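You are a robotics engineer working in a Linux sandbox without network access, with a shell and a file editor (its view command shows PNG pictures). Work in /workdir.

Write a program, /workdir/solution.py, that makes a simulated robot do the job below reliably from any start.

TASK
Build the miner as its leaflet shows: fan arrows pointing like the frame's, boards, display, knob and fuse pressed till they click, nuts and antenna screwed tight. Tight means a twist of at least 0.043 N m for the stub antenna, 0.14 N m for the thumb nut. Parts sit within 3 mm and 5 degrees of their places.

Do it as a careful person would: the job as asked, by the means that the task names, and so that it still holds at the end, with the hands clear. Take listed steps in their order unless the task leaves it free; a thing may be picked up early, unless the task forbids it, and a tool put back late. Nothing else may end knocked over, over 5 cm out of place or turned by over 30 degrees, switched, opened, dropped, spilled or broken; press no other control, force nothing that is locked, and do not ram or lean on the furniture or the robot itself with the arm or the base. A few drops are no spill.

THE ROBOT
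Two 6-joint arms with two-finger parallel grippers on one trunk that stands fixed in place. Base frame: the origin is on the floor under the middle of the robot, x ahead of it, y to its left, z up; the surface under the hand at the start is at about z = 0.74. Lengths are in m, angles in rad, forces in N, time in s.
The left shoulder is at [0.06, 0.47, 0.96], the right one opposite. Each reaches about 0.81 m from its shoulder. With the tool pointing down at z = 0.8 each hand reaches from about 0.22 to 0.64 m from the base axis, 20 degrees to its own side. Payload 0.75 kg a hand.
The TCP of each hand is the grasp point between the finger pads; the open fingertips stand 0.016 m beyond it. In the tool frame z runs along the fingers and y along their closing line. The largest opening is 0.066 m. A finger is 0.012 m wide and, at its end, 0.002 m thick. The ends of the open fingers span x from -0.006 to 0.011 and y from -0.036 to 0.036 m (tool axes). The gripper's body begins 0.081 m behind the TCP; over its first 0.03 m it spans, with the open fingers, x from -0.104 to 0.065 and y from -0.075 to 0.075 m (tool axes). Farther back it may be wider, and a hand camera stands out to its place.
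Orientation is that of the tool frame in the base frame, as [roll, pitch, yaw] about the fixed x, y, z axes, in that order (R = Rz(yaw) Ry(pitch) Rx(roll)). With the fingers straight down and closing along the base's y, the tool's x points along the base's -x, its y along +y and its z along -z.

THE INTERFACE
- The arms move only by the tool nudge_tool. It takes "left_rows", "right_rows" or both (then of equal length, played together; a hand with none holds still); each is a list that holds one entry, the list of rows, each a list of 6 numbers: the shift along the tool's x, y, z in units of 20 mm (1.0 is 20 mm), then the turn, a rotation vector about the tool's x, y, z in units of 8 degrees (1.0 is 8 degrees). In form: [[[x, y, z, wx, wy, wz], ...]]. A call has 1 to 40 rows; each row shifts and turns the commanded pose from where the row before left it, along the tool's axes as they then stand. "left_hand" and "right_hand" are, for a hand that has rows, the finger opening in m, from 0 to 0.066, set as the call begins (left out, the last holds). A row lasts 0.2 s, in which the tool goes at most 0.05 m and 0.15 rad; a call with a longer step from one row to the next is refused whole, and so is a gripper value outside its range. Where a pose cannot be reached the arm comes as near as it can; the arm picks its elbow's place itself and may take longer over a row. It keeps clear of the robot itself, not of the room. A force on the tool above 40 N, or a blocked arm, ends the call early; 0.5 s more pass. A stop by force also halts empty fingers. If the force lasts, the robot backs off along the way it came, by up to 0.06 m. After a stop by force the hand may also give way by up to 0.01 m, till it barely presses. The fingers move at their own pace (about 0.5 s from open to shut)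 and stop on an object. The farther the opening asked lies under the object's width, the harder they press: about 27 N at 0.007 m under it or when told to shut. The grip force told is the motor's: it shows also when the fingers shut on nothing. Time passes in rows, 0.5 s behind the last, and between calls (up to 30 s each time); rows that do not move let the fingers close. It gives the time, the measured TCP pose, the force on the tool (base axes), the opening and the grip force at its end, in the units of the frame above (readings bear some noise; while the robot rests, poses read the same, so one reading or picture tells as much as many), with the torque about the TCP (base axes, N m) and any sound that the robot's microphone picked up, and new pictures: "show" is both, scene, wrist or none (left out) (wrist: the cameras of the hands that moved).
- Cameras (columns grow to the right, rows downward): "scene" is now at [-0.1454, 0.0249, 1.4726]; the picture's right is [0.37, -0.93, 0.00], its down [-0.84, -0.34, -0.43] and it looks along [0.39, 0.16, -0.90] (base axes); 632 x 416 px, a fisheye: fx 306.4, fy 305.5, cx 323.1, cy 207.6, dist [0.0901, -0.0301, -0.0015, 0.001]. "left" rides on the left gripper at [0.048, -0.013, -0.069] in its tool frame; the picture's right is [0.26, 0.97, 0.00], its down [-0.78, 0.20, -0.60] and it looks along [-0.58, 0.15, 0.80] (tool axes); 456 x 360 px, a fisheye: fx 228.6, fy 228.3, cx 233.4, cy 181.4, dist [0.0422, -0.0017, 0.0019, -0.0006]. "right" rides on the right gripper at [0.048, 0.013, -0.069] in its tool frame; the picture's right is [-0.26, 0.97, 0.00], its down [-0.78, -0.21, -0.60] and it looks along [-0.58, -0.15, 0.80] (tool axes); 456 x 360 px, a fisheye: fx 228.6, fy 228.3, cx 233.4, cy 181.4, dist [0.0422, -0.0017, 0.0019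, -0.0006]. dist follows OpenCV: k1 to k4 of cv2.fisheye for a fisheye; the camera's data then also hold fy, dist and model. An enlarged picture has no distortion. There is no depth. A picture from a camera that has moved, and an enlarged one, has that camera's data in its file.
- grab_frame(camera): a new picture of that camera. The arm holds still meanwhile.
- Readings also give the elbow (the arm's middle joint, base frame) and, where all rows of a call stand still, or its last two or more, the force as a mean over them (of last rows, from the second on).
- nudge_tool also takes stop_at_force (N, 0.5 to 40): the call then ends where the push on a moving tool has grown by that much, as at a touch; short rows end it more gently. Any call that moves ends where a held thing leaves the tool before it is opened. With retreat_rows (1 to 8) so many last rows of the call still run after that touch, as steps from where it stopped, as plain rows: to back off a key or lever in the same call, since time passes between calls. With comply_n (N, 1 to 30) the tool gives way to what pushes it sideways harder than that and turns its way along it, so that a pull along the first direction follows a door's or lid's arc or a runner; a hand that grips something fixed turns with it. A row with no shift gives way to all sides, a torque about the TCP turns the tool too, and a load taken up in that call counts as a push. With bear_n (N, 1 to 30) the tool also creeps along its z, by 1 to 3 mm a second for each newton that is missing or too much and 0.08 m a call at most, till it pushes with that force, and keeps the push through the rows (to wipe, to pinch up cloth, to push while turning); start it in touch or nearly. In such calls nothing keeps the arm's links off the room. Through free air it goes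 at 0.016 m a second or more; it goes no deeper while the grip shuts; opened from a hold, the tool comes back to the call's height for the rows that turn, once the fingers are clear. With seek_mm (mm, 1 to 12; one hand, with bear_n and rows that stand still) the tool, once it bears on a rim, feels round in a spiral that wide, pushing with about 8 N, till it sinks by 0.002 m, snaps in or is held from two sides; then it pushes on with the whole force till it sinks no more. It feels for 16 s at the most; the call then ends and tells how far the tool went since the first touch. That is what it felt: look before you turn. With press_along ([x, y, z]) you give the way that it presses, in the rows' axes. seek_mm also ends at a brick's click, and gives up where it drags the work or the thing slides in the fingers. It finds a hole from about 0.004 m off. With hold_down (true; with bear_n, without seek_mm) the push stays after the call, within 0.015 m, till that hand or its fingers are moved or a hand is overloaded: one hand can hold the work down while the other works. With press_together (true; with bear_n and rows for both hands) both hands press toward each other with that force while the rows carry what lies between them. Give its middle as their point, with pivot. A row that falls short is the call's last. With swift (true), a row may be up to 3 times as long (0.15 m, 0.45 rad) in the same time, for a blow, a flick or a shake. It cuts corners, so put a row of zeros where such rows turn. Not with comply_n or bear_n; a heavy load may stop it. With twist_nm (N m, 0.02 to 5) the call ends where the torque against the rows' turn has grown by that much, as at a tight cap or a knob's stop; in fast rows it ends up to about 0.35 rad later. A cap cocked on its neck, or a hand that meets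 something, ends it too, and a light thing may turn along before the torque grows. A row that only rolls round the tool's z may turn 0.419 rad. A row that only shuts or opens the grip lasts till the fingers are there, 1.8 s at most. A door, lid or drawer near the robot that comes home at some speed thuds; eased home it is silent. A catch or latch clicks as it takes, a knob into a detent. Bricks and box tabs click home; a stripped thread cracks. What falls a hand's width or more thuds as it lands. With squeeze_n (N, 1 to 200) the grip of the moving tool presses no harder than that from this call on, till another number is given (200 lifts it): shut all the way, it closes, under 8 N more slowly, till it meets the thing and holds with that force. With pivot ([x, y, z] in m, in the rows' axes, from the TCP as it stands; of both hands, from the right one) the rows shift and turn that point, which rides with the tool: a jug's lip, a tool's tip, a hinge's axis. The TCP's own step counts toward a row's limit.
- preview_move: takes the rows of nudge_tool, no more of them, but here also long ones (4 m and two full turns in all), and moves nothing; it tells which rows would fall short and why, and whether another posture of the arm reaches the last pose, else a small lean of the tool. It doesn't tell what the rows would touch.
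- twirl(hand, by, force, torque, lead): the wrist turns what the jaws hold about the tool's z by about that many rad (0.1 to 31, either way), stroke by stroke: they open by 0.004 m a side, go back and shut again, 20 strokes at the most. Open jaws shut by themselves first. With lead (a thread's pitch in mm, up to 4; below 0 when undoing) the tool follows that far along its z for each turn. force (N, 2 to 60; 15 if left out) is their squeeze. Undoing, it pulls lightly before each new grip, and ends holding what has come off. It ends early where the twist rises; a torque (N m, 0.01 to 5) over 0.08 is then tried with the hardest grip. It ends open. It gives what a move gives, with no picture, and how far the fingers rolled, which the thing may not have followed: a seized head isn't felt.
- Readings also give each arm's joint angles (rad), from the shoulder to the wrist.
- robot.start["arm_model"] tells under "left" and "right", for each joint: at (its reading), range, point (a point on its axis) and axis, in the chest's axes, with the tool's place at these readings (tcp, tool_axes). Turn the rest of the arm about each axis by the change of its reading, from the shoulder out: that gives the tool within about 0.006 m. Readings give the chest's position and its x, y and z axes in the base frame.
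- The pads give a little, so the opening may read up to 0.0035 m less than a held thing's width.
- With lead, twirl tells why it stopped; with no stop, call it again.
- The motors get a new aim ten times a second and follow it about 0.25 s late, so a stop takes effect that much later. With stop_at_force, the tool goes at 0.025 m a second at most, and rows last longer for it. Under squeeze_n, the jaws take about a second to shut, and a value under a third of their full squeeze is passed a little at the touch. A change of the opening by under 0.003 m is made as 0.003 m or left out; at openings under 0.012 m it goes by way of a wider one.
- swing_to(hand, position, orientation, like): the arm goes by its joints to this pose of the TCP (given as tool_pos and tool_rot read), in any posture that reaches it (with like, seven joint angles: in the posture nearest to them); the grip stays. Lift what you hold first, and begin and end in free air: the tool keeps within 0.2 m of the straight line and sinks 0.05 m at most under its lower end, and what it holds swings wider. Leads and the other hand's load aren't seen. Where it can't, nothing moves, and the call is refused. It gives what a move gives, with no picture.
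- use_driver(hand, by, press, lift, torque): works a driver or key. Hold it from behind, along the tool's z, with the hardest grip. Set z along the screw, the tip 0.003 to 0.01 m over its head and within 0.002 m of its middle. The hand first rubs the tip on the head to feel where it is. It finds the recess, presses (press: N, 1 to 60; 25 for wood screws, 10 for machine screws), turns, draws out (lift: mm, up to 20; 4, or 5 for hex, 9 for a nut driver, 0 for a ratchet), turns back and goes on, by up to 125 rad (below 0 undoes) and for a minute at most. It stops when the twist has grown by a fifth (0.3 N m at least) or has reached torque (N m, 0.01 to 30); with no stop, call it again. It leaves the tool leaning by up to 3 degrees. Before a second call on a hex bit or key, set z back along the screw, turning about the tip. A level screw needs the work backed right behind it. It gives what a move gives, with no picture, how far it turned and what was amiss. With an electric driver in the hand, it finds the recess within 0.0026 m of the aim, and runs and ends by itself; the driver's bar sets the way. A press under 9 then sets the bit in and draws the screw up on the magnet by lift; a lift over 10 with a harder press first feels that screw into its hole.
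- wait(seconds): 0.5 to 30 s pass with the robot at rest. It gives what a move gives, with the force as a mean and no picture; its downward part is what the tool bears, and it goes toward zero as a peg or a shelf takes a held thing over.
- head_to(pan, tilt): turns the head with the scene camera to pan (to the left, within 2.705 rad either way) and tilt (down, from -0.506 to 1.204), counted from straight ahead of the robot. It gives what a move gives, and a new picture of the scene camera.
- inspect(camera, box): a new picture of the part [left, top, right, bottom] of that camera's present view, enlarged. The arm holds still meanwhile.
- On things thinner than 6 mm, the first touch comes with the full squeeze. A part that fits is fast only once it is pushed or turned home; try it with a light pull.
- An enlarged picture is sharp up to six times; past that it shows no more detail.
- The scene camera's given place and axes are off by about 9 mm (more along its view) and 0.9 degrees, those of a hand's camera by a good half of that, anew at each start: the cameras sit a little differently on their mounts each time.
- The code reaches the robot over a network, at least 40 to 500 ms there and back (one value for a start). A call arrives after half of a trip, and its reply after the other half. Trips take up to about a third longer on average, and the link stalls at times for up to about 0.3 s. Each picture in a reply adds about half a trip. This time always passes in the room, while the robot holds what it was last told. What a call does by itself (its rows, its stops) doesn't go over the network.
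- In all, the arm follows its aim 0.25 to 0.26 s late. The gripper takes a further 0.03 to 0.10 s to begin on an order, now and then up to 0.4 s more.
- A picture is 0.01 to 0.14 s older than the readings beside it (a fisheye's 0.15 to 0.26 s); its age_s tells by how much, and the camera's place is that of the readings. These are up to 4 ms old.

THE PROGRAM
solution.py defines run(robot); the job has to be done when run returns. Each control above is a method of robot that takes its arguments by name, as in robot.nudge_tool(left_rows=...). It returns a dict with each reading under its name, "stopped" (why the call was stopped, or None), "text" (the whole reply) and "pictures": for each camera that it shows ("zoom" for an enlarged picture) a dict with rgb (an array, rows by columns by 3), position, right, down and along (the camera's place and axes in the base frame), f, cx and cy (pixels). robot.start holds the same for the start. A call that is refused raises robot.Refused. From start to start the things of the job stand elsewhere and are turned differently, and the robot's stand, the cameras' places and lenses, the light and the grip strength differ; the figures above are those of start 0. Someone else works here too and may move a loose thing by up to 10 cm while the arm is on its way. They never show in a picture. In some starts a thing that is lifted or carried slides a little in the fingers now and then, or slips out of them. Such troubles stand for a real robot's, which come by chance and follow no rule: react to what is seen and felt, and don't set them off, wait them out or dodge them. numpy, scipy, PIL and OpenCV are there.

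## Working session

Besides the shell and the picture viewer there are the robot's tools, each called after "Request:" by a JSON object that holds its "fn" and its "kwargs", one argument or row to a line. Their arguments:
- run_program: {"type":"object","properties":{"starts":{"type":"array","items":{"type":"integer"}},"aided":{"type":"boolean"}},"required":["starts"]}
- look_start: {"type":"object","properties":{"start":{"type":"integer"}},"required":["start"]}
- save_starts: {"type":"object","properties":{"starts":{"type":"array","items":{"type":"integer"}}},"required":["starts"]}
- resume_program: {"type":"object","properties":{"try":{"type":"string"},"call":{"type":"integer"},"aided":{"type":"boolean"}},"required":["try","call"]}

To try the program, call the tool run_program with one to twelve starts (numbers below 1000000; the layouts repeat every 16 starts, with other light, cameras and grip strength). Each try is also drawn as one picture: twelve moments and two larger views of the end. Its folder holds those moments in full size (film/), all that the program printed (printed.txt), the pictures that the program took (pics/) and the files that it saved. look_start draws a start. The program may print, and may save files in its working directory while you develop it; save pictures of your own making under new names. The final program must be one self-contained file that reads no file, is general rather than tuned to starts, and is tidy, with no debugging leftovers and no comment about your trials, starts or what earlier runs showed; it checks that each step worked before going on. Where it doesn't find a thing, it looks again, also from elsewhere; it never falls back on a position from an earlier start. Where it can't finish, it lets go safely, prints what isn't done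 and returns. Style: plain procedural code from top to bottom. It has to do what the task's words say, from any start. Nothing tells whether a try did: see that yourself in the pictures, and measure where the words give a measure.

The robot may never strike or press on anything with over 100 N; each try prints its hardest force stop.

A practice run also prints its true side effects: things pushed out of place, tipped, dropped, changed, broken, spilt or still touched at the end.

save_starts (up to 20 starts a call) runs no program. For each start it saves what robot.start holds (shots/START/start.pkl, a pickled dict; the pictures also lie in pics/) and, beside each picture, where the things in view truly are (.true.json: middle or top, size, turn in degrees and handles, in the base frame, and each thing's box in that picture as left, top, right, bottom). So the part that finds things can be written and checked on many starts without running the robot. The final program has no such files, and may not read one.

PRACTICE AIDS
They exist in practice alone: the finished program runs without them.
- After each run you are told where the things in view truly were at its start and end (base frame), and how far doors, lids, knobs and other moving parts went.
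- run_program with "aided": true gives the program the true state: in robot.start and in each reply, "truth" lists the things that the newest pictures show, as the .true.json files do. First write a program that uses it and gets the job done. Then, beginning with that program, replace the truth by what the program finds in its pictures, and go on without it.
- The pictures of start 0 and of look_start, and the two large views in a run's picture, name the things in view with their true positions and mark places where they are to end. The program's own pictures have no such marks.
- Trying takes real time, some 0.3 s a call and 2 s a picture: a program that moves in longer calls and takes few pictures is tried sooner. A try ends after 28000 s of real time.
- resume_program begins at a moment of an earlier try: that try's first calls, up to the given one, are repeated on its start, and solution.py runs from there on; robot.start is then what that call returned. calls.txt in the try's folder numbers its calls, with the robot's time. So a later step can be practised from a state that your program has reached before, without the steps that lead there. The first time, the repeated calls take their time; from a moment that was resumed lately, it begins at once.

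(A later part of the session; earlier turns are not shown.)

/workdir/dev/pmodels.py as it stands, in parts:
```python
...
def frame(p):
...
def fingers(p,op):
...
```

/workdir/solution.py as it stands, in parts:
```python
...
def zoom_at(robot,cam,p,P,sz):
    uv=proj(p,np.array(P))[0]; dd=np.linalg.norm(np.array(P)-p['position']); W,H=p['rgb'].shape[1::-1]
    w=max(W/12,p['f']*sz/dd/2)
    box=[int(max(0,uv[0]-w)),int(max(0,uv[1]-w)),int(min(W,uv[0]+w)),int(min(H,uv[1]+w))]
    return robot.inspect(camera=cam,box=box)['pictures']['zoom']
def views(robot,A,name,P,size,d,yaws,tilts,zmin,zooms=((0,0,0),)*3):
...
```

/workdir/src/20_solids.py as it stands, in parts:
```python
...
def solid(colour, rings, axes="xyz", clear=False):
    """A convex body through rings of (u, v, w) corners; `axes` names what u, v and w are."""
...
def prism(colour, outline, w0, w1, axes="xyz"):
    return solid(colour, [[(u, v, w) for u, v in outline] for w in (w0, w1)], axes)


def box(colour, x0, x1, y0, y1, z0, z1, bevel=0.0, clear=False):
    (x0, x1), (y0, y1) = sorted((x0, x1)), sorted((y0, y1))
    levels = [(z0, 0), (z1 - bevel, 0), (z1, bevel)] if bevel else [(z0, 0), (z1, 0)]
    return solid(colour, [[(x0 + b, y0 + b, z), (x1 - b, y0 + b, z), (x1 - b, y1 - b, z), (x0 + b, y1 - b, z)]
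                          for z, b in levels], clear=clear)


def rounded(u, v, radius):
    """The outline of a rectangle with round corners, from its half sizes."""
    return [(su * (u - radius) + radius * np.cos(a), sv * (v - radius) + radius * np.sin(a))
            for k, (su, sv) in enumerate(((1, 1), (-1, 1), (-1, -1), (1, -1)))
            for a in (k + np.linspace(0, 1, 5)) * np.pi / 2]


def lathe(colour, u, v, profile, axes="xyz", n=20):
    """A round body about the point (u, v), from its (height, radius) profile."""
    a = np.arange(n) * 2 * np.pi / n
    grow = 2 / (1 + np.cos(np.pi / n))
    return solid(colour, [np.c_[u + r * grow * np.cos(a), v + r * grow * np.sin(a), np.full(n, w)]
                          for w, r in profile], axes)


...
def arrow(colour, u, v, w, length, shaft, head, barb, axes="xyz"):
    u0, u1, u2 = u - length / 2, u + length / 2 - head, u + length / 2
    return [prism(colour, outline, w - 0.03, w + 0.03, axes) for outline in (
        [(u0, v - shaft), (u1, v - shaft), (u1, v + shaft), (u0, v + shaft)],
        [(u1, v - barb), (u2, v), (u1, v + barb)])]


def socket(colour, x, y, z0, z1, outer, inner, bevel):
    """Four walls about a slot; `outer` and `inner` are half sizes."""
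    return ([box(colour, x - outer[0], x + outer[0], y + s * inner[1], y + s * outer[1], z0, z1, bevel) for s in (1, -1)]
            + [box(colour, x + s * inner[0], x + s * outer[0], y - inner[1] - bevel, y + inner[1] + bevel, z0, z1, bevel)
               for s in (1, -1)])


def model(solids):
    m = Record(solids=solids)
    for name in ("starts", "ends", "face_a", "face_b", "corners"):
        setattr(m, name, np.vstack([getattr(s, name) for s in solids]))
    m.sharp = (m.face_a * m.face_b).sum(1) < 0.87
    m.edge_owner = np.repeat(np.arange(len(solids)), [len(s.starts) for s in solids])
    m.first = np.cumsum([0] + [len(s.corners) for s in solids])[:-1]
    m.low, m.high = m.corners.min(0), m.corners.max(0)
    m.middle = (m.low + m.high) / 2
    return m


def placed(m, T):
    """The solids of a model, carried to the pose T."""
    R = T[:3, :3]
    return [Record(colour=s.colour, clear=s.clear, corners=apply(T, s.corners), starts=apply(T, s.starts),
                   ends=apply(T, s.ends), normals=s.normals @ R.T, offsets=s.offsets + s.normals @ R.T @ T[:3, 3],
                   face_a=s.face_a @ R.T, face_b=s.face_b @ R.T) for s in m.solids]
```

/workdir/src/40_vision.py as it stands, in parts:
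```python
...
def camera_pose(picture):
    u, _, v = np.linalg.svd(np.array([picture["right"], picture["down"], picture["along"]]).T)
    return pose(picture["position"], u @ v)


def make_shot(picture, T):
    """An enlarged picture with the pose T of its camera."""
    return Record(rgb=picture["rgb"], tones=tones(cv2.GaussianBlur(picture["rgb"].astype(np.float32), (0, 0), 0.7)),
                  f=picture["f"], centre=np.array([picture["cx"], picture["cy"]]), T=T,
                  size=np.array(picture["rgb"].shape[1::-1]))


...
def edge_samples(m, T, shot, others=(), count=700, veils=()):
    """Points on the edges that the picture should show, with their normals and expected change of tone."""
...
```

```bash
cd /workdir && cat > src/10_math.py <<'E'
from types import SimpleNamespace as Record

import cv2
import numpy as np
from scipy.spatial.transform import Rotation

MM = 0.001
DEG = np.pi / 180
TABLE = 0.74
UP = np.array([0.0, 0.0, 1.0])


class Trouble(Exception):
    """A step did not work."""


# ---------------------------------------------------------------- poses

def turn(axis, angle):
    R = np.zeros(np.shape(angle) + (3, 3))
    i, j = (axis + 1) % 3, (axis + 2) % 3
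    R[..., axis, axis] = 1
    R[..., i, i] = R[..., j, j] = np.cos(angle)
    R[..., j, i] = np.sin(angle)
    R[..., i, j] = -R[..., j, i]
    return R


def rx(angle):
    return turn(0, angle)


def ry(angle):
    return turn(1, angle)


def rz(angle):
    return turn(2, angle)


def exp_rot(v):
    return cv2.Rodrigues(np.asarray(v, float))[0]


def log_rot(R):
    return Rotation.from_matrix(R).as_rotvec()


def flipped(R):
    return np.swapaxes(R, -1, -2)


def pose(p=(0, 0, 0), R=np.eye(3)):
    T = np.zeros(np.broadcast_shapes(np.shape(p)[:-1], np.shape(R)[:-2]) + (4, 4))
    T[..., :3, :3], T[..., :3, 3], T[..., 3, 3] = R, p, 1
    return T


def at(x=0, y=0, z=0, R=np.eye(3)):
    """A pose whose place is given in millimetres."""
    return pose((x * MM, y * MM, z * MM), R)


def inv(T):
    R = flipped(T[..., :3, :3])
    return pose(-(R @ T[..., :3, 3:])[..., 0], R)


def apply(T, points):
    return np.asarray(points) @ T[:3, :3].T + T[:3, 3]


def moved(T, step):
    """T shifted by step[:3] and turned about its own origin by step[3:], both in the outer axes."""
    return pose(T[:3, 3] + step[:3], exp_rot(step[3:]) @ T[:3, :3])


def shifted(T, shift):
    return pose(T[..., :3, 3] + shift, T[..., :3, :3])


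def raised(T, mm):
    return shifted(T, mm * MM * UP)


def gap(A, B):
    """The step that takes pose A to pose B."""
    return np.concatenate([B[..., :3, 3] - A[..., :3, 3], log_rot(B[..., :3, :3] @ flipped(A[..., :3, :3]))], axis=-1)


def heading(T):
    return np.arctan2(T[1, 0], T[0, 0])


def tilt(T):
    return np.arccos(np.clip(T[2, 2], -1, 1))


def wrap(a):
    return (a + np.pi) % (2 * np.pi) - np.pi


def norm(v):
    return np.linalg.norm(v, axis=-1)


def unit(v):
    return v / (norm(v)[..., None] + 1e-12)


def spread(mm, deg, R=np.eye(3)):
    """The covariance of a pose from its uncertainty along and about the axes R."""
    A = np.kron(np.eye(2), R)
    return A @ np.diag(np.r_[np.ones(3) * mm * MM, np.ones(3) * deg * DEG] ** 2) @ A.T


def lever(arm):
    """Turns a small step of a body into the step of a point that lies `arm` away on it."""
    A = np.eye(6)
    A[:3, 3:] = np.cross(arm, np.eye(3))
    return A


E
cat > src/50_kin.py <<'E'
# ---------------------------------------------------------------- the arms' geometry

SHOULDER = np.array([0.06, 0.47, 0.96])
UPPER_ARM = np.array([0.05955, 0.0, 0.3])
FOREARM, HAND = 0.3, 0.2
LOWEST_JOINTS = np.array([-1.9, -1.0, 0.42, -1.6, 0.25, -2.98])
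HIGHEST_JOINTS = np.array([1.9, 1.19, 2.7, 1.6, 2.14, 2.98])
SAG = np.array([2.4, 1.7]) * DEG
PLAY = np.array([0.2, 0.7, 0.27, 0.2, 0.15, 0.25]) * DEG


def shoulder(side):
    return SHOULDER * (1, side, 1)


def linkage(side, q):
    """Elbow, wrist and tool pose for joint angles; `side` is 1 on the left and -1 on the right."""
    q = np.moveaxis(q, -1, 0)
    upper = rz(-side * q[0]) @ ry(q[1])
    fore = upper @ ry(q[2] - np.pi / 2)
    elbow = shoulder(side) + upper @ UPPER_ARM
    wrist = elbow + FOREARM * fore[..., 0]
    R = fore @ rx(-side * q[3]) @ ry(q[4]) @ rx(-side * q[5]) @ ry(np.pi / 2)
    return elbow, wrist, pose(wrist + HAND * R[..., 2], R)


def tool_at(side, q):
    return linkage(side, q)[2]


def joints_for(side, T):
    """The joint angles for tool poses; the arm is stretched out toward those that lie too far."""
    d = T[..., :3, 3] - HAND * T[..., :3, 2] - shoulder(side)
    upper, crook = norm(UPPER_ARM), np.arctan2(UPPER_ARM[0], UPPER_ARM[2])
    span = np.clip(norm(d), 0.05, upper + FOREARM - 1e-6)
    q0 = -side * np.arctan2(d[..., 1], d[..., 0])
    q1 = (np.arctan2(norm(d[..., :2]), d[..., 2]) - crook
          - np.arccos((upper ** 2 + span ** 2 - FOREARM ** 2) / (2 * upper * span)))
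    q2 = np.pi + crook - np.arccos((upper ** 2 + FOREARM ** 2 - span ** 2) / (2 * upper * FOREARM))
    M = flipped(rz(-side * q0) @ ry(q1 + q2 - np.pi / 2)) @ T[..., :3, :3] @ ry(-np.pi / 2)
    return np.stack([q0, q1, q2, -side * np.arctan2(M[..., 1, 0], -M[..., 2, 0]), np.arccos(np.clip(M[..., 0, 0], -1, 1)),
                     -side * np.arctan2(M[..., 0, 1], M[..., 0, 2])], axis=-1)


def true_tool(arm, q):
    """Where the tool really is when the joints read q."""
    return arm.base @ tool_at(arm.side, q + arm.offsets)


def posture(arm, T):
    """What the joints have to read for the tool to really be at T."""
    return joints_for(arm.side, inv(arm.base) @ T) - arm.offsets


def leeway(arm, q):
    """How far a posture is from the nearest limit, in radians; below zero it is out of reach."""
    both = np.minimum(q, q + arm.offsets), np.maximum(q, q + arm.offsets)
    return np.minimum(both[0] - LOWEST_JOINTS, HIGHEST_JOINTS - both[1]).min(-1)


def sag(side, q):
    """How far shoulder and elbow hang below their command."""
    elbow, wrist, T = linkage(side, q)
    load, hang = (wrist + T[..., :3, 3]) / 2, np.zeros(np.shape(q))
    hang[..., 1] = SAG[0] * norm((load - shoulder(side))[..., :2])
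    hang[..., 2] = SAG[1] * norm((load - elbow)[..., :2])
    return hang


def pointing_down(yaw, lean=0.0):
    """The tool's axes with its x toward `yaw` and its fingers leaning toward its x."""
    return rz(yaw) @ rx(np.pi) @ ry(lean)


E
cat > src/55_motion.py <<'E'
# ---------------------------------------------------------------- talking to the robot

def read_pose(reply, name):
    return pose(reply[name + "_tool_pos"], Rotation.from_euler("xyz", reply[name + "_tool_rot"]).as_matrix())


def take_readings(job, reply):
    for arm in job.arms:
        told = np.delete(reply[arm.name + "_joint angles"], 2)
        solved = joints_for(arm.side, read_pose(reply, arm.name))
        arm.q = solved if np.abs(solved - told).max() < 1.0 * DEG else told
        arm.opening = reply[arm.name + "_opening"] / MM
        arm.squeeze = reply[arm.name + "_finger_force"]
        arm.force = np.array(reply[arm.name + "_contact_force"])


def call(job, control, **arguments):
    reply = getattr(job.robot, control)(**arguments)
    called(job, control, arguments, reply)  #D
    take_readings(job, reply)
    return reply


def tool(arm):
    return true_tool(arm, arm.q)


def other(job, arm):
    return job.arms[arm is job.arms[0]]


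# ---------------------------------------------------------------- moving an arm

def on_grid(T):
    """A pose as the robot stores it, so that the commanded pose can be followed without drift."""
    angles = np.round(Rotation.from_matrix(T[:3, :3]).as_euler("xyz"), 3)
    return np.round(T[:3, 3], 4), angles


def aim_pose(arm, aim):
    p, angles = on_grid(tool_at(arm.side, aim))
    return pose(p, Rotation.from_euler("xyz", angles).as_matrix())


def rows_to(A, B):
    step = gap(A, B)
    n = int(max(norm(step[:3]) / 0.048, norm(step[3:]) / 0.145)) + 1
    rows = []
    for k in range(n):
        R = moved(A, step * k / n)[:3, :3]
        rows.append(np.r_[R.T @ step[:3] / 0.02, R.T @ step[3:] / (8 * DEG)] / n)
    return rows


def play(job, arm, aims, rest=1, opening=None, **options):
    """Commands the joint angles `aims`, a row each, and then stands still for `rest` rows."""
    rows = []
    for aim in aims:
        rows += rows_to(aim_pose(arm, arm.aim), aim_pose(arm, aim))
        arm.aim = aim
    rows += [np.zeros(6)] * rest
    if opening is not None:
        options[arm.name + "_hand"] = float(np.clip(opening, 0, 66)) * MM
    while rows:
        reply = call(job, "nudge_tool", **{arm.name + "_rows": [np.array(rows[:40]).tolist()]}, **options)
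        rows = rows[40:]
        if reply["stopped"]:
            lose_aim(arm)
            break
    return reply


def lose_aim(arm):
    """After the robot has moved the command by itself, it is known only from the readings."""
    arm.goal, arm.lead, arm.sure = arm.q.copy(), np.zeros(6), False
    arm.aim = arm.goal - sag(arm.side, arm.goal)


def swing(job, arm, q):
    """Goes to a posture by the robot's own means, which also makes the commanded pose known."""
    aim = q - sag(arm.side, q)
    p, angles = on_grid(tool_at(arm.side, aim))
    call(job, "swing_to", hand=arm.name, position=p.tolist(), orientation=angles.tolist(),
         like=np.insert(aim, 2, 0).tolist())
    arm.goal, arm.aim, arm.lead, arm.sure = q.copy(), aim, np.zeros(6), True


def follow(job, arm, path, **options):
    """Takes the joints through a path of postures, each commanded ahead by its sag and friction."""
    aims = []
    for q in path:
        arm.lead = np.clip(arm.lead + 3 * (q - arm.goal), -PLAY, PLAY)
        arm.goal = q
        aims.append(q - sag(arm.side, q) + arm.lead)
    return play(job, arm, aims, **options)


def eased(n):
    t = np.arange(1, n + 1) / n
    return t - 0.8 * np.sin(2 * np.pi * t) / (2 * np.pi)


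def straight(arm, T, pace):
    """The postures of a straight line to the tool pose T, about `pace` millimetres apart."""
    start = true_tool(arm, arm.goal)
    step = gap(start, T)
    n = int(max(norm(step[:3]) / (pace * MM), norm(step[3:]) / min(0.08, pace * DEG))) + 1
    return posture(arm, np.array([moved(start, t * step) for t in eased(n)]))


def line(job, arm, T, pace=8, **options):
    path = straight(arm, T, pace)
    if leeway(arm, path).min() < -0.1:
        raise Trouble("a straight move leaves the arm's reach")
    return follow(job, arm, path, **options)


def set_fingers(job, arm, opening, rows=4, **options):
    return play(job, arm, [], rest=rows, opening=opening, **options)


E
cat > src/60_sight.py <<'E'
# ---------------------------------------------------------------- taking pictures

def make_eye(name, picture, arm=None, reply=None):
    """A camera. `mount` is where it is said to sit, on its hand or in the room, and `error` what that is off by."""
    mount = camera_pose(picture) if arm is None else inv(read_pose(reply, name)) @ camera_pose(picture)
    lens = {key: picture[key] for key in ("f", "fy", "cx", "cy", "dist")}
    return Record(name=name, arm=arm, mount=mount, error=np.zeros(6), size=np.array(picture["rgb"].shape[1::-1]), **lens)


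def eye_pose(eye, q=None, mount=None):
    T = moved(eye.mount if mount is None else mount, eye.error)
    return T if eye.arm is None else true_tool(eye.arm, eye.arm.q if q is None else q) @ T


def wide_pixels(eye, T, points):
    c = apply(inv(T), points)
    off = norm(c[..., :2]) + 1e-9
    angle = np.arctan2(off, c[..., 2])
    bent = angle * (1 + sum(k * angle ** (2 * n + 2) for n, k in enumerate(eye.dist)))
    return (eye.cx, eye.cy) + c[..., :2] * (bent / off)[..., None] * (eye.f, eye.fy)


def shoot(job, eye, points, margin=10):
    """An enlarged picture of these points with `margin` millimetres round them, or None if they are out of view."""
    T = eye_pose(eye)
    uv = wide_pixels(eye, T, np.atleast_2d(points))
    half = np.ptp(uv, axis=0).max() / 2 + margin * MM * eye.f / norm(points - T[:3, 3]).mean()
    half = np.clip(half, eye.size[0] / 12, 0.4 * eye.size[1])
    centre = (uv.min(0) + uv.max(0)) / 2
    if (centre < 0).any() or (centre > eye.size).any():
        return None
    centre = np.clip(centre, half, eye.size - half)
    area = np.round(np.r_[centre - half, centre + half]).astype(int).tolist()
    picture = call(job, "inspect", camera=eye.name, box=area)["pictures"]["zoom"]
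    q = None if eye.arm is None else eye.arm.q.copy()
    mount = eye.mount if eye.arm is None else inv(tool_at(eye.arm.side, q)) @ camera_pose(picture)
    shot = make_shot(picture, eye_pose(eye, q, mount))
    shot.eye, shot.q, shot.mount = eye, q, mount
    return shot


def hands(job):
    """Both hands as (model, pose) pairs."""
    return [(hand_model(arm.side, round(arm.opening)), tool(arm)) for arm in job.arms]


# ---------------------------------------------------------------- calibration

ARM_DOUBT = np.r_[[6 * MM] * 3, [0.5 * DEG] * 3, [2.2 * DEG] * 6]
EYE_DOUBT = np.r_[[7 * MM] * 3, [0.7 * DEG] * 3]


def record_sighting(job, shot, found, mark):
    """Keeps a fit of landmark number `mark`, or of the hand's own fingers if that is None."""
    jitter = lever(found.T[:3, 3] - shot.T[:3, 3])
    cov = (np.linalg.inv(found.info + np.linalg.inv(spread(30, 20))) + spread(0.12, 0.12)
           + jitter @ spread(0.1, 0.02) @ jitter.T)
    job.sightings.append(Record(eye=shot.eye, q=shot.q, mount=shot.mount, seen=inv(shot.T) @ found.T, mark=mark,
                                weight=np.linalg.cholesky(np.linalg.inv(cov)).T))


def set_calibration(job, x):
    job.calibration = x
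    for k, arm in enumerate(job.arms):
        pivot = pose(shoulder(arm.side))
        arm.base, arm.offsets = moved(pivot, x[12 * k:12 * k + 6]) @ inv(pivot), x[12 * k + 6:12 * k + 12]
    for k, eye in enumerate(job.eyes):
        eye.error = x[24 + 6 * k:30 + 6 * k]


def landmark(job, mark):
    x, y, yaw = job.calibration[42 + 3 * mark:45 + 3 * mark]
    return pose((x, y, TABLE), rz(yaw))


def add_landmark(job, T):
    job.calibration = np.r_[job.calibration, T[:2, 3], heading(T)]
    return (len(job.calibration) - 45) // 3


def misfits(job, x):
    set_calibration(job, x)
    seen = np.array([eye_pose(s.eye, s.q, s.mount) @ s.seen for s in job.sightings])
    known = np.array([true_tool(s.eye.arm, s.q) if s.mark is None else landmark(job, s.mark) for s in job.sightings])
    return (np.array([s.weight for s in job.sightings]) @ gap(known, seen)[..., None])[..., 0]


def calibrate(job):
    """Finds the errors of arms and cameras that bring all sightings into agreement."""
    x = job.calibration
    firm = np.r_[1 / ARM_DOUBT, 1 / ARM_DOUBT, np.tile(1 / EYE_DOUBT, 3), np.full(len(x) - 42, 0.01)] ** 2
    for softness in (1e6, 400, 30, 12):
        r = misfits(job, x)
        J = np.array([(misfits(job, x + 1e-6 * d) - r).ravel() / 1e-6 for d in np.eye(len(x))])
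        w = np.repeat(1 / (1 + (r ** 2).sum(1) / softness), 6)
        x = x - np.linalg.solve((J * w) @ J.T + np.diag(firm), (J * w) @ r.ravel() + firm * x)
    return norm(misfits(job, x))


E
cat > src/30_models.py <<'E'
# ---------------------------------------------------------------- the things' shapes and colours

MAT, WHITE, CREAM, SILVER, STEEL = (105, 125, 100), (235, 228, 215), (235, 220, 185), (215, 205, 195), (170, 162, 152)
GREY, BLACK, FINGER, DARK = (85, 80, 78), (48, 45, 46), (22, 20, 18), (14, 12, 12)
GOLD, YELLOW, ORANGE, COPPER, RED = (215, 160, 50), (225, 175, 15), (195, 95, 35), (205, 105, 45), (160, 40, 35)
GREEN, TEAL, GLASS, BLUE, NAVY = (45, 115, 60), (45, 150, 130), (110, 175, 155), (25, 65, 150), (28, 38, 58)
BOTH = (1, -1)


def finger_solids(opening):
    solids = []
    for s in BOTH:
        def ring(z, x0, x1, wide=None):
            inner = opening / 2 - 0.16 + (16 - z) * 0.106
            outer = opening / 2 + (wide or 0.94 + (16 - z) * 0.437)
            return [(x0, s * inner, z), (x1, s * inner, z), (x1, s * outer, z), (x0, s * outer, z)]

        solids += [solid(FINGER, [ring(14.8, -1.1, 9.0), ring(-4.15, -8.2, 12.9)]),
                   solid(FINGER, [ring(-4.15, -8.2, 2.6), ring(-36, -20.2, -12.4), ring(-58, -28.4, -20.6, 26.7)]),
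                   solid(FINGER, [ring(-4.15, 2.6, 12.9), ring(-37.9, 9.4, 19.9)]),
                   solid(FINGER, [ring(-37.9, 9.4, 19.9), ring(-48.6, 16.2, 28.2, 26.7), ring(-64, 22.2, 28.2, 26.7)]),
                   box(FINGER, -18.7, 20.4, s * (opening / 2 + 7.9), s * (opening / 2 + 26.7), -79.7, -58.4),
                   box(FINGER, -18.7, 26.2, s * (opening / 2 + 7.9), s * (opening / 2 + 26.7), -65.2, -58.4)]
    return solids


@lru_cache(None)
def hand_model(side, opening):
    return model(finger_solids(opening) + [
        box(FINGER, -22, 22, -75, 75, -112, -81), box(FINGER, -32, 32, -32, 32, -225, -112),
        box(FINGER, -108, -22, -28, 28, -165, -100), box(FINGER, 50, 66, -side * 26, side * 2, -112, -72)])


def frame_model():
    solids = [box(SILVER, -85, 85, -45, 45, 3.2, 6.2), prism(GREEN, rounded(46, 34, 2), 6.2, 7.55)]
    for y in (-22, 0, 22):
        solids += socket(CREAM, -14, y, 7.55, 15, (22.1, 3.8), (19.45, 1.1), 0.75)
        solids.append(box(BLACK, 14, 30, y - 4, y + 4, 7.55, 15))
    for a in BOTH:
        solids.append(box(BLACK, a * 53.1, a * 85, -30.5, 30.5, 6.2, 14))
        solids += arrow(YELLOW, a * 69, 0, 14, 16.3, 1.65, 8.25, 4.2)
        for y in (-22, 0, 22):
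            solids.append(box(BLACK, a * 52.1, a * 56, y - 4, y + 4, 6.2, 53.9, 1.1))
            solids += [box(BLACK, a * 47.6, a * 53.1, y + b * 1.15, y + b * 4.35, 6.2, 53.9, 1.1) for b in BOTH]
        for b in BOTH:
            for x0, x1, y0, y1 in ((82.25, 85, 27.1, 45), (78.1, 83.3, 33, 45), (77, 79.15, 27.1, 45), (60.4, 78.1, 30.5, 45),
                                   (55, 61.5, 30.5, 37.6), (53.1, 56.1, 27.1, 37.6), (53.1, 61.5, 41.4, 45)):
                solids.append(box(BLACK, a * x0, a * x1, b * y0, b * y1, 6.2, 84, 0.85))
            solids += arrow(YELLOW, a * 69, 57.9, b * 45, 22.4, 2.3, 11.3, 5.8, "xzy")
        solids.append(lathe(SILVER, a * 70, a * 38, [(84, 2.5), (90.8, 2.5), (92.45, 1.55)]))
    return model(solids)


FRAME = frame_model()


E
sed -i 's/^from types import SimpleNamespace as Record/from functools import lru_cache\nfrom types import SimpleNamespace as Record/' src/10_math.py
cat > dev/hooks.py <<'E'

# ======== development aids (not part of the final program)
import pickle, time, os, sys
np.set_printoptions(precision=2, suppress=True, linewidth=220)
LOG = open('log.txt', 'w', buffering=1); T_REAL = time.time(); NPIC = [0]
def log(*a): print(f'[{time.time()-T_REAL:4.0f}]', *a, file=LOG)
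def mmdeg(s): return np.r_[s[:3] / MM, s[3:] / DEG].round(2)
def called(job, control, arguments, reply):
    job.calls = getattr(job, 'calls', 0) + 1; job.reply = reply
    extra = [l for l in reply['text'].split('\n') if l and not l.startswith(('clock', 'left_', 'right_', 'chest', 'head', 'left joints', 'right joints'))]
    if (reply['stopped'] or extra) and control not in ('inspect', 'head_to'): log('  call', job.calls, control, reply['stopped'], ' | '.join(extra)[:400])
def checkpoint(job, name):
    d = {k: v for k, v in vars(job).items() if k not in ('robot', 'reply')}
    pickle.dump(d, open(f'cp_{name}.pkl', 'wb')); log('checkpoint', name, 'call', job.calls)
def restore(robot, path):
    job = Record(**pickle.load(open(path, 'rb'))); job.robot = robot; take_readings(job, robot.start); return job
def gam(im, g=0.65): return (255 * (im / 255.) ** g).astype(np.uint8)
def overlay(shot, items, k=2, others=()):
    im = cv2.resize(gam(shot.rgb), None, fx=k, fy=k, interpolation=cv2.INTER_CUBIC)
    for n, (m, T) in enumerate(items):
        e = edge_samples(m, T, shot, [x for j, x in enumerate(items) if j != n] + list(others), 700)
        for u, v in (e.uv + 0.5) * k - 0.5: cv2.circle(im, (int(round(u * 16)), int(round(v * 16))), 9, [(255, 0, 255), (0, 255, 255), (255, 0, 0), (0, 80, 255)][n % 4], -1, cv2.LINE_AA, 4)
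    return im
def show(name, shot, items=(), others=()):
    if shot is None: return
    NPIC[0] += 1; cv2.imwrite(f'o{NPIC[0]:03d}_{name}.jpg', overlay(shot, items, 1.5, others)[..., ::-1])
def keep(name, shot, **kw):
    if shot is None: return
    NPIC[0] += 1
    pickle.dump(dict(picture=dict(rgb=shot.rgb, f=shot.f, cx=shot.centre[0], cy=shot.centre[1]), T=shot.T, eye=shot.eye.name, **kw), open(f's{NPIC[0]:03d}_{name}.pkl', 'wb'))
E
cat > build.py <<'E'
"""build.py [dev tail ...]: concatenates src into solution.py; without a tail, the lines marked #D are left out."""
import glob,sys,re
src=''.join(open(f).read() for f in sorted(glob.glob('/workdir/src/*.py')))
if len(sys.argv)>1:
    src+=open('/workdir/dev/hooks.py').read()+''.join('\n'+(open(f).read() if f.endswith('.py') else f) for f in sys.argv[1:] if f!='-')
else:
    src=''.join(l for l in src.splitlines(True) if not l.rstrip().endswith('#D')).rstrip()+'\n'
compile(src,'solution.py','exec')
open('/workdir/solution.py','w').write(src)
E
python3 - <<'E'
import re
for f in ('20_solids','40_vision'):
    s=open(f'/workdir/src/{f}.py').read().rstrip()+'\n\n\n'; open(f'/workdir/src/{f}.py','w').write(s)
E
python3 -c "
import pickle
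t=pickle.load(open('dev/truth.pkl','rb')); print(type(t), t[0] if not isinstance(t[0],dict) else t[0])" | cut -c1-1500
```

```text
<class 'dict'> [{'name': 'miner frame', 'centre': [0.415, 0.1, 0.786], 'size': [0.17, 0.09, 0.092], 'yaw': -90.0, 'tilt': 0, 'foot_top_z': [0.74, 0.832]}, {'name': 'case fan', 'centre': [0.554, 0.406, 0.77], 'size': [0.02, 0.06, 0.06], 'yaw': -65.0, 'tilt': 0, 'foot_top_z': [0.74, 0.8]}, {'name': 'case fan', 'centre': [0.279, 0.442, 0.77], 'size': [0.02, 0.06, 0.06], 'yaw': -6.0, 'tilt': 0, 'foot_top_z': [0.74, 0.8]}, {'name': 'fan guard', 'centre': [0.402, 0.287, 0.78], 'size': [0.065, 0.002, 0.069], 'yaw': -96.0, 'tilt': 1, 'foot_top_z': [0.745, 0.814]}, {'name': 'fan guard', 'centre': [0.43, 0.285, 0.78], 'size': [0.065, 0.002, 0.069], 'yaw': -96.0, 'tilt': 1, 'foot_top_z': [0.745, 0.814]}, {'name': 'copper bus bar', 'centre': [0.508, -0.003, 0.744], 'size': [0.012, 0.06, 0.008], 'yaw': 111.0, 'tilt': 0, 'foot_top_z': [0.74, 0.748]}, {'name': 'copper bus bar', 'centre': [0.516, 0.052, 0.744], 'size': [0.012, 0.06, 0.008], 'yaw': -116.0, 'tilt': 0, 'foot_top_z': [0.74, 0.748]}, {'name': 'side panel', 'centre': [0.457, 0.282, 0.784], 'size': [0.12, 0.003, 0.077], 'yaw': -96.0, 'tilt': 1, 'foot_top_z': [0.745, 0.822]}, {'name': 'side panel', 'centre': [0.485, 0.279, 0.784], 'size': [0.12, 0.003, 0.077], 'yaw': -96.0, 'tilt': 1, 'foot_top_z': [0.745, 0.822]}, {'name': 'top deck', 'centre': [0.47, -0.131, 0.766], 'size': [0.17, 0.09, 0.028], 'yaw': -95.0, 'tilt': 0, 'foot_top_z': [0.752, 0.78]}, {'name': 'hash board', 'centre': [0.213, 0.251, 0.78], 'size': [0.103, 0.014, 0.072
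```

```bash
cd /workdir && python3 - <<'E'
s=open('src/20_solids.py').read()
s=s.replace('''    m.middle = (m.low + m.high) / 2
    return m
''','''    m.middle = (m.low + m.high) / 2
    m.outline = np.array(np.meshgrid(*zip(m.low, m.high))).reshape(3, -1).T
    low, high = np.minimum.reduceat(m.corners, m.first), np.maximum.reduceat(m.corners, m.first)
    bulky = (high - low).min(1) > 0.1 * MM
    m.centres, m.halves = (low + high)[bulky] / 2, (high - low)[bulky] / 2
    return m


def dotted(m, step):
    """Points along a model's sharp edges, about `step` millimetres apart."""
    points = np.vstack([np.linspace(a, b, int(norm(b - a) / (step * MM)) + 2)
                        for a, b in zip(m.starts[m.sharp], m.ends[m.sharp])])
    return points[np.unique(np.round(points / (0.5 * step * MM)), axis=0, return_index=True)[1]]
''')
open('src/20_solids.py','w').write(s)
E
cat > src/65_plan.py <<'E'
# ---------------------------------------------------------------- keeping clear

STAND = model([box(DARK, -300, 185, -700, 700, 700, 835)])
LINK = model([box(DARK, -30, 330, -32, 32, -32, 32)])
FAR = 40 * MM


@lru_cache(None)
def hand_dots(side, opening):
    """Points on a hand, and the extra room that each of them needs."""
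    solids = hand_model(side, opening).solids
    tips, rest = dotted(model(solids[:12]), 5), dotted(model(solids[12:]), 18)
    return np.vstack([tips, rest]), np.r_[np.clip(-0.08 * tips[:, 2], 0, 4 * MM), np.full(len(rest), 7 * MM)]


def distances(points, obstacles):
    """How far each point is from the nearest obstacle, up to FAR."""
    flat = points.reshape(-1, 3)
    nearest = np.full(len(flat), FAR)
    for m, T in obstacles:
        corners = apply(T, m.outline)
        i = np.flatnonzero(((flat > corners.min(0) - FAR) & (flat < corners.max(0) + FAR)).all(1))
        local = apply(inv(T), flat[i])
        for centre, half in zip(m.centres, m.halves) if len(i) else ():
            d = np.abs(local - centre) - half
            nearest[i] = np.minimum(nearest[i], norm(np.maximum(d, 0)) + np.minimum(d.max(1), 0))
    return nearest.reshape(points.shape[:-1])


def carried(T, points):
    """The same points under each of several poses."""
    return points @ flipped(T[..., :3, :3]) + T[..., None, :3, 3]


def arm_bodies(arm):
    elbow, wrist, _ = linkage(arm.side, arm.q)
    d = wrist - elbow
    bodies = [(hand_model(arm.side, round(arm.opening)), tool(arm)),
              (LINK, pose(elbow, rz(np.arctan2(d[1], d[0])) @ ry(-np.arcsin(d[2] / FOREARM))))]
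    return bodies + ([(arm.held.model, tool(arm) @ arm.grip)] if arm.held else [])


def obstacles(job, skip=()):
    return [(STAND, pose())] + job.scenery + [(t.model, t.T) for t in job.things
                                              if t.T is not None and t.state != "held" and not any(t is s for s in skip)]


def hand_room(arm, T, opening, things):
    """The room that is left round the hand at each of the tool poses T."""
    dots, extra = hand_dots(arm.side, round(opening))
    points = carried(T, dots)
    return (np.minimum(distances(points, things), points[..., 2] - TABLE) - extra).min(-1)


def arm_room(job, arm, q, opening=None, shy=True):
    """The room round the hand, its load and the forearm in each of the postures q."""
    T, things = true_tool(arm, q), obstacles(job)
    neighbour = arm_bodies(other(job, arm)) if shy else []
    elbow, wrist, _ = linkage(arm.side, q)
    forearm = np.linspace(elbow, wrist, 7, axis=-2)
    opening = arm.opening if opening is None else opening
    room = [hand_room(arm, T, opening, things), 3 * (hand_room(arm, T, opening, neighbour) - 25 * MM),
            10 * (distances(forearm, things + neighbour).min(-1) - 37 * MM)]
    if arm.held:
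        points = carried(T @ arm.grip, arm.held.dots)
        room.append(np.minimum(distances(points, things + neighbour), points[..., 2] - TABLE).min(-1))
    return np.min(room, axis=0)


def route(arm, goal, lift, pace):
    """Postures from the arm's present one to `goal`, in an arc that raises the shoulder by `lift`."""
    t = np.linspace(0, 1, 200)[:, None]
    across = np.clip((t - 0.15) / 0.7, 0, 1) if lift else t
    path = arm.goal + (3 - 2 * across) * across ** 2 * (goal - arm.goal)
    path[:, 1:2] -= lift * np.sin(np.minimum(4 * np.minimum(t, 1 - t), 1) * np.pi / 2)
    T = tool_at(arm.side, path)
    steps = gap(T[:-1], T[1:])
    rows = np.r_[0, np.cumsum(np.maximum(norm(steps[:, :3]) / 0.025, norm(steps[:, 3:]) / 0.08) / pace + 1e-9)]
    marks = eased(int(rows[-1]) + 2) * rows[-1]
    return np.array([np.interp(marks, rows, joint) for joint in path.T]).T


def travel(job, arm, goal, pace=1.0, **options):
    """Goes to a posture through free air."""
    if not arm.sure:
        swing(job, arm, arm.goal)
    wanted = min(20 * MM, arm_room(job, arm, np.array([arm.goal, goal])).min() - 2 * MM)
    for lift in (0, 0.08, 0.16, 0.28, 0.42):
        path = route(arm, goal, lift, pace)
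        if arm_room(job, arm, path).min() >= wanted:
            return follow(job, arm, path, **options)
    neighbour = other(job, arm)
    if np.abs(neighbour.goal - PARKED).max() < 0.05 or job.yielding:
        raise Trouble("there is no free way for the %s arm" % arm.name)
    job.yielding = True
    try:
        travel(job, neighbour, PARKED)
    finally:
        job.yielding = False
    return travel(job, arm, goal, pace, **options)


PARKED = np.array([-0.4, -0.41, 1.86, 0.0, 1.7, -0.4])


# ---------------------------------------------------------------- places to look from

def viewpoints(job, arm, target, ranges):
    """Free postures in which the hand's camera sees `target` past the fingers, and the camera's places."""
    yaw, lean, aside, away = (a.ravel() for a in np.meshgrid(
        np.arange(0, 360, 20) * DEG, np.arange(-45, 31, 15) * DEG, np.array([-20, 0, 20]) * DEG, ranges))
    R = pointing_down(yaw, lean) @ rx(aside)
    camera = moved(arm.eye.mount, arm.eye.error)[:3, 3]
    T = pose(target - (R @ (camera + away[:, None] * unit(np.array([-0.3, 0.08 * arm.side, 0.95])))[..., None])[..., 0], R)
    q = posture(arm, T)
    good = (leeway(arm, q) > 0.03) & (T[:, 0, 3] > 0.22) & (T[:, 2, 3] > TABLE + 0.04)
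    return q[good], carried(T[good], camera[None])[:, 0]


def first_free(job, arm, postures, room=25 * MM):
    for k in range(0, len(postures), 25):
        free = np.flatnonzero(arm_room(job, arm, postures[k:k + 25]) > room)
        if len(free):
            return k + free[0]
    return None


E
cat > src/70_start.py <<'E'
# ---------------------------------------------------------------- getting ready

def new_thing(kind, m, T=None):
    return Record(kind=kind, model=m, T=T, state="loose", dots=dotted(m, 6))


def new_job(robot):
    job = Record(robot=robot, things=[], scenery=[], sightings=[], yielding=False)
    job.arms = [Record(name=name, side=side, held=None) for name, side in (("left", 1), ("right", -1))]
    take_readings(job, robot.start)
    for arm in job.arms:
        arm.eye = make_eye(arm.name, robot.start["pictures"][arm.name], arm, robot.start)
    for arm in sorted(job.arms, key=lambda a: -a.side * tool_at(a.side, a.q)[1, 3]):
        swing(job, arm, PARKED)
    job.head = make_eye("scene", call(job, "head_to", pan=0.0, tilt=0.9)["pictures"]["scene"])
    job.eyes = [arm.eye for arm in job.arms] + [job.head]
    set_calibration(job, np.zeros(42))
    return job


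def sight_fingers(job, arm):
    """Finds how the hand's camera sits by looking at the fingers."""
    for opening in (66, 36):
        set_fingers(job, arm, opening)
        m, T = model(finger_solids(arm.opening)), tool(arm)
        shot = shoot(job, arm.eye, apply(T, np.array([[0, -44, 0], [0, 44, 0]]) * MM))
        tries = [fit(m, moved(T, np.r_[shift * T[:3, 2], 0, 0, 0]), spread(7, 1.2), [shot], 16) for shift in (0, -6 * MM, 6 * MM)]
        found = max(tries, key=lambda f: f.score)
        log(arm.name, 'fingers', mmdeg(gap(pose(), inv(T) @ found.T)), [round(f.score, 2) for f in tries]); show('fing', shot, [(m, found.T)])  #D
        if found.score > 0.3:
            record_sighting(job, shot, found, None)
    set_fingers(job, arm, 66, rows=1)


def sight_frame(job, eye, slack):
    """Takes a picture of the frame and keeps the fit for the calibration."""
    T = landmark(job, job.mark)
    shot = shoot(job, eye, apply(T, FRAME.outline), slack / 2)
    if shot is None:
        return False
    turns = (0, -3 * DEG, 3 * DEG) if slack > 12 else (0,)
    found = max((fit(FRAME, T @ at(R=rz(a)), spread(slack / 2, slack / 8), [shot], slack, veils=hands(job)) for a in turns),
                key=lambda f: f.score)
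    log(eye.name, 'frame', mmdeg(gap(T, found.T)), round(found.score, 2), found.count); show('frame', shot, [(FRAME, found.T)])  #D
    if found.score > 0.45 and found.count > 200:
        record_sighting(job, shot, found, job.mark)
        return True
    return False


def learn_arm(job, arm, count):
    """Looks at the frame from postures that differ as much as they can, to learn the arm's errors."""
    postures, _ = viewpoints(job, arm, job.frame.T[:3, 3] + 0.04 * UP, (0.22, 0.28, 0.35))
    postures = postures[:: len(postures) // 300 + 1]
    postures = postures[arm_room(job, arm, postures) > 28 * MM]
    weights = np.array([2, 2, 1.5, 1.5, 1.5, 1])
    chosen = [postures[norm((postures - np.median(postures, axis=0)) * weights).argmin()]]
    while len(chosen) < count:
        chosen.append(postures[np.min([norm((postures - q) * weights) for q in chosen], axis=0).argmax()])
    sightings = 0
    for q in chosen[:1] + sorted(chosen[1:], key=lambda q: q[5]):
        travel(job, arm, q, rest=3)
        if sight_frame(job, arm.eye, (34, 20, 14, 8)[min(sightings, 3)]):
            sightings += 1
            r = calibrate(job)
            log('   misfit', r[-1].round(1), r.max().round(1))  #D
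    job.frame.T = landmark(job, job.mark)
    travel(job, arm, PARKED)
    if sightings < count // 2:
        raise Trouble("the %s hand's camera does not find the frame" % arm.name)


E
cat > dev/t_cal.py <<'E'
def true_things(job):
    out=[]
    for t in pickle.load(open('/workdir/dev/truth.pkl','rb'))[LAYOUT]:
        out.append((t['name'],pose((*t['centre'][:2],t['foot_top_z'][0]),rz(t['yaw']*DEG))))
    return out
def run(robot):
    job=new_job(robot)
    job.frame=new_thing('frame',FRAME,true_things(job)[0][1]); job.things.append(job.frame)
    job.scenery=[(model([box(WHITE,630,800,-150,330,740,1050)]),pose()),(model([box(WHITE,170,520,180,360,740,825)]),pose())]
    job.mark=add_landmark(job,job.frame.T)
    sight_frame(job,job.head,25)
    for arm in job.arms: sight_fingers(job,arm)
    calibrate(job); job.frame.T=landmark(job,job.mark)
    for arm in job.arms: learn_arm(job,arm,9)
    log(calibrate(job))
    x=job.calibration
    for k in range(2): log(mmdeg(x[12*k:12*k+6]),x[12*k+6:12*k+12]/DEG,mmdeg(x[24+6*k:30+6*k]))
    log(mmdeg(x[36:42]),x[42:44]/MM,x[44]/DEG)
    checkpoint(job,'cal')
E
python3 build.py "LAYOUT=0" dev/t_cal.py
```

```text
(no output)
```

Request:
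{"fn": "run_program", "kwargs": {
  "starts": [0]
}}

```text
start 0: the program crashed; ended at 7 s after 4 calls; force stops 0; side effects: none; picture: runs/018_start0/film.png
truly, at the start (base frame, m): miner frame middle [0.415, 0.1, 0.786], turned -90.0 degrees; case fan middle [0.554, 0.406, 0.77], turned -65.0 degrees; case fan middle [0.279, 0.442, 0.77], turned -6.0 degrees; fan guard middle [0.402, 0.287, 0.78], turned -96.0 degrees; fan guard middle [0.43, 0.285, 0.78], turned -96.0 degrees; copper bus bar middle [0.508, -0.003, 0.744], turned 111.0 degrees; copper bus bar middle [0.516, 0.052, 0.744], turned -116.0 degrees; side panel middle [0.457, 0.282, 0.784], turned -96.0 degrees; side panel middle [0.485, 0.279, 0.784], turned -96.0 degrees; top deck middle [0.47, -0.131, 0.766], turned -95.0 degrees; hash board middle [0.213, 0.251, 0.78], turned -103.0 degrees; hash board middle [0.248, 0.243, 0.78], turned -103.0 degrees; hash board middle [0.283, 0.235, 0.78], turned -103.0 degrees; thumb nut middle [0.458, -0.375, 0.746], turned -81.0 degrees; thumb nut middle [0.565, -0.134, 0.746], turned 134.0 degrees; control board middle [0.36, -0.132, 0.748], turned 22.0 degrees
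truly, at the end (base frame, m): miner frame middle [0.415, 0.1, 0.786], turned -90.0 degrees; case fan middle [0.554, 0.406, 0.77], turned -65.0 degrees; case fan middle [0.279, 0.442, 0.77], turned -6.0 degrees; fan guard middle [0.402, 0.287, 0.78], turned -96.0 degrees; fan guard middle [0.43, 0.285, 0.78], turned -96.0 degrees; copper bus bar middle [0.508, -0.003, 0.744], turned 111.0 degrees; copper bus bar middle [0.516, 0.052, 0.744], turned -116.0 degrees; side panel middle [0.457, 0.282, 0.784], turned -96.0 degrees; side panel middle [0.485, 0.279, 0.784], turned -96.0 degrees; top deck middle [0.47, -0.131, 0.766], turned -95.0 degrees; hash board middle [0.213, 0.251, 0.78], turned -103.0 degrees; hash board middle [0.248, 0.243, 0.78], turned -103.0 degrees; hash board middle [0.283, 0.235, 0.78], turned -103.0 degrees; thumb nut middle [0.565, -0.134, 0.746], turned 134.0 degrees; control board middle [0.36, -0.132, 0.748], turned 22.0 degrees; speed knob middle [0.334, 0.067, 0.747], turned 121.0 degrees
Traceback (most recent call last):
  File "solution.py", line 1021, in run
    sight_frame(job,job.head,25)
    ~~~~~~~~~~~^^^^^^^^^^^^^^^^^
  File "solution.py", line 944, in sight_frame
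    shot = shoot(job, eye, apply(T, FRAME.outline), slack / 2)
  File "solution.py", line 714, in shoot
    picture = call(job, "inspect", camera=eye.name, box=area)["pictures"]["zoom"]
              ~~~~^^^^^^^^^^^^^^^^^^^^^^^^^^^^^^^^^^^^^^^^^^^
  File "solution.py", line 579, in call
    take_readings(job, reply)
    ~~~~~~~~~~~~~^^^^^^^^^^^^
  File "solution.py", line 568, in take_readings
    told = np.delete(reply[arm.name + "_joint angles"], 2)
                     ~~~~~^^^^^^^^^^^^^^^^^^^^^^^^^^^^
KeyError: 'left_joint angles'
```

```bash
cd /workdir && python3 - <<'E'
s=open('src/55_motion.py').read()
s=s.replace('''    take_readings(job, reply)
    return reply


def tool(''','''    if control != "inspect":
        take_readings(job, reply)
    return reply


def tool(''')
open('src/55_motion.py','w').write(s)
E
python3 build.py "LAYOUT=0" dev/t_cal.py
```

```text
(no output)
```

Request:
{"fn": "run_program", "kwargs": {
  "starts": [0]
}}

```text
start 0: the program crashed; ended at 18 s after 14 calls; force stops 0; side effects: none; picture: runs/019_start0/film.png
truly, at the start (base frame, m): miner frame middle [0.415, 0.1, 0.786], turned -90.0 degrees; case fan middle [0.554, 0.406, 0.77], turned -65.0 degrees; case fan middle [0.279, 0.442, 0.77], turned -6.0 degrees; fan guard middle [0.402, 0.287, 0.78], turned -96.0 degrees; fan guard middle [0.43, 0.285, 0.78], turned -96.0 degrees; copper bus bar middle [0.508, -0.003, 0.744], turned 111.0 degrees; copper bus bar middle [0.516, 0.052, 0.744], turned -116.0 degrees; side panel middle [0.457, 0.282, 0.784], turned -96.0 degrees; side panel middle [0.485, 0.279, 0.784], turned -96.0 degrees; top deck middle [0.47, -0.131, 0.766], turned -95.0 degrees; hash board middle [0.213, 0.251,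 0.78], turned -103.0 degrees; hash board middle [0.248, 0.243, 0.78], turned -103.0 degrees; hash board middle [0.283, 0.235, 0.78], turned -103.0 degrees; thumb nut middle [0.458, -0.375, 0.746], turned -81.0 degrees; thumb nut middle [0.565, -0.134, 0.746], turned 134.0 degrees; control board middle [0.36, -0.132, 0.748], turned 22.0 degrees
truly, at the end (base frame, m): miner frame middle [0.415, 0.1, 0.786], turned -90.0 degrees; case fan middle [0.554, 0.406, 0.77], turned -65.0 degrees; case fan middle [0.279, 0.442, 0.77], turned -6.0 degrees; fan guard middle [0.402, 0.287, 0.78], turned -96.0 degrees; fan guard middle [0.43, 0.285, 0.78], turned -96.0 degrees; copper bus bar middle [0.508, -0.003, 0.744], turned 111.0 degrees; copper bus bar middle [0.516, 0.052, 0.744], turned -116.0 degrees; side panel middle [0.457, 0.282, 0.784], turned -96.0 degrees; side panel middle [0.485, 0.279, 0.784], turned -96.0 degrees; top deck middle [0.47, -0.131, 0.766], turned -95.0 degrees; hash board middle [0.213, 0.251, 0.78], turned -103.0 degrees; hash board middle [0.248, 0.243, 0.78], turned -103.0 degrees; hash board middle [0.283, 0.235, 0.78], turned -103.0 degrees; thumb nut middle [0.458, -0.375, 0.746], turned -81.0 degrees; thumb nut middle [0.565, -0.134, 0.746], turned 134.0 degrees; control board middle [0.36, -0.132, 0.748], turned 22.0 degrees
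  return _methods._mean(a, axis=axis, dtype=dtype,
  ret = um.true_divide(
Traceback (most recent call last):
  File "solution.py", line 1025, in run
    for arm in job.arms: learn_arm(job,arm,9)
                         ~~~~~~~~~^^^^^^^^^^^
  File "solution.py", line 964, in learn_arm
    chosen = [postures[norm((postures - np.median(postures, axis=0)) * weights).argmin()]]
                       ~~~~~~~~~~~~~~~~~~~~~~~~~~~~~~~~~~~~~~~~~~~~~~~~~~~~~~~~~~~~~~~^^
ValueError: attempt to get argmin of an empty sequence
```

```bash
cd /workdir && cat $(ls -d runs/* | tail -1)/log.txt
```

```text
[   3] scene frame [ 12.39 -12.71   6.42  -0.54  -0.46  -0.35] 0.73 600
[   3] left fingers [ 8.43 -1.74 -1.51  0.52 -0.41  0.6 ] [np.float64(0.82), np.float64(0.82), np.float64(0.82)]
[   4] left fingers [ 8.86 -2.07 -2.37  0.59  0.07  0.88] [np.float64(0.79), np.float64(0.79), np.float64(0.79)]
[   5] right fingers [-2.73  1.21  6.52  0.03  0.39 -0.3 ] [np.float64(0.81), np.float64(0.81), np.float64(0.81)]
[   6] right fingers [-2.73  1.46  6.03 -0.2   0.64 -0.6 ] [np.float64(0.76), np.float64(0.76), np.float64(0.74)]
```

```bash
cd /workdir && sed -i 's/^FAR = 40 \* MM/FAR = 50 * MM/' src/65_plan.py && python3 build.py "LAYOUT=0" dev/t_cal.py
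```

```text
(no output)
```

Request:
{"fn": "run_program", "kwargs": {
  "starts": [0]
}}

```text
start 0: the program ran to its end; ended at 161 s after 54 calls; force stops 0; side effects: none; picture: runs/020_start0/film.png
truly, at the start (base frame, m): miner frame middle [0.415, 0.1, 0.786], turned -90.0 degrees; case fan middle [0.554, 0.406, 0.77], turned -65.0 degrees; case fan middle [0.279, 0.442, 0.77], turned -6.0 degrees; fan guard middle [0.402, 0.287, 0.78], turned -96.0 degrees; fan guard middle [0.43, 0.285, 0.78], turned -96.0 degrees; copper bus bar middle [0.508, -0.003, 0.744], turned 111.0 degrees; copper bus bar middle [0.516, 0.052, 0.744], turned -116.0 degrees; side panel middle [0.457, 0.282, 0.784], turned -96.0 degrees; side panel middle [0.485, 0.279, 0.784], turned -96.0 degrees; top deck middle [0.47, -0.131, 0.766], turned -95.0 degrees; hash board middle [0.213, 0.251, 0.78], turned -103.0 degrees; hash board middle [0.248, 0.243, 0.78], turned -103.0 degrees; hash board middle [0.283, 0.235, 0.78], turned -103.0 degrees; thumb nut middle [0.458, -0.375, 0.746], turned -81.0 degrees; thumb nut middle [0.565, -0.134, 0.746], turned 134.0 degrees; control board middle [0.36, -0.132, 0.748], turned 22.0 degrees
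truly, at the end (base frame, m): miner frame middle [0.415, 0.1, 0.786], turned -90.0 degrees; case fan middle [0.554, 0.406, 0.77], turned -65.0 degrees; case fan middle [0.279, 0.442, 0.77], turned -6.0 degrees; fan guard middle [0.402, 0.287, 0.78], turned -96.0 degrees; fan guard middle [0.43, 0.285, 0.78], turned -96.0 degrees; copper bus bar middle [0.508, -0.003, 0.744], turned 111.0 degrees; copper bus bar middle [0.516, 0.052, 0.744], turned -116.0 degrees; side panel middle [0.457, 0.282, 0.784], turned -96.0 degrees; side panel middle [0.485, 0.279, 0.784], turned -96.0 degrees; top deck middle [0.47, -0.131, 0.766], turned -95.0 degrees; hash board middle [0.213, 0.251, 0.78], turned -103.0 degrees; hash board middle [0.248, 0.243, 0.78], turned -103.0 degrees; hash board middle [0.283, 0.235, 0.78], turned -103.0 degrees; thumb nut middle [0.565, -0.134, 0.746], turned 134.0 degrees; control board middle [0.36, -0.132, 0.748], turned 22.0 degrees; speed knob middle [0.334, 0.067, 0.747], turned 121.0 degrees
```

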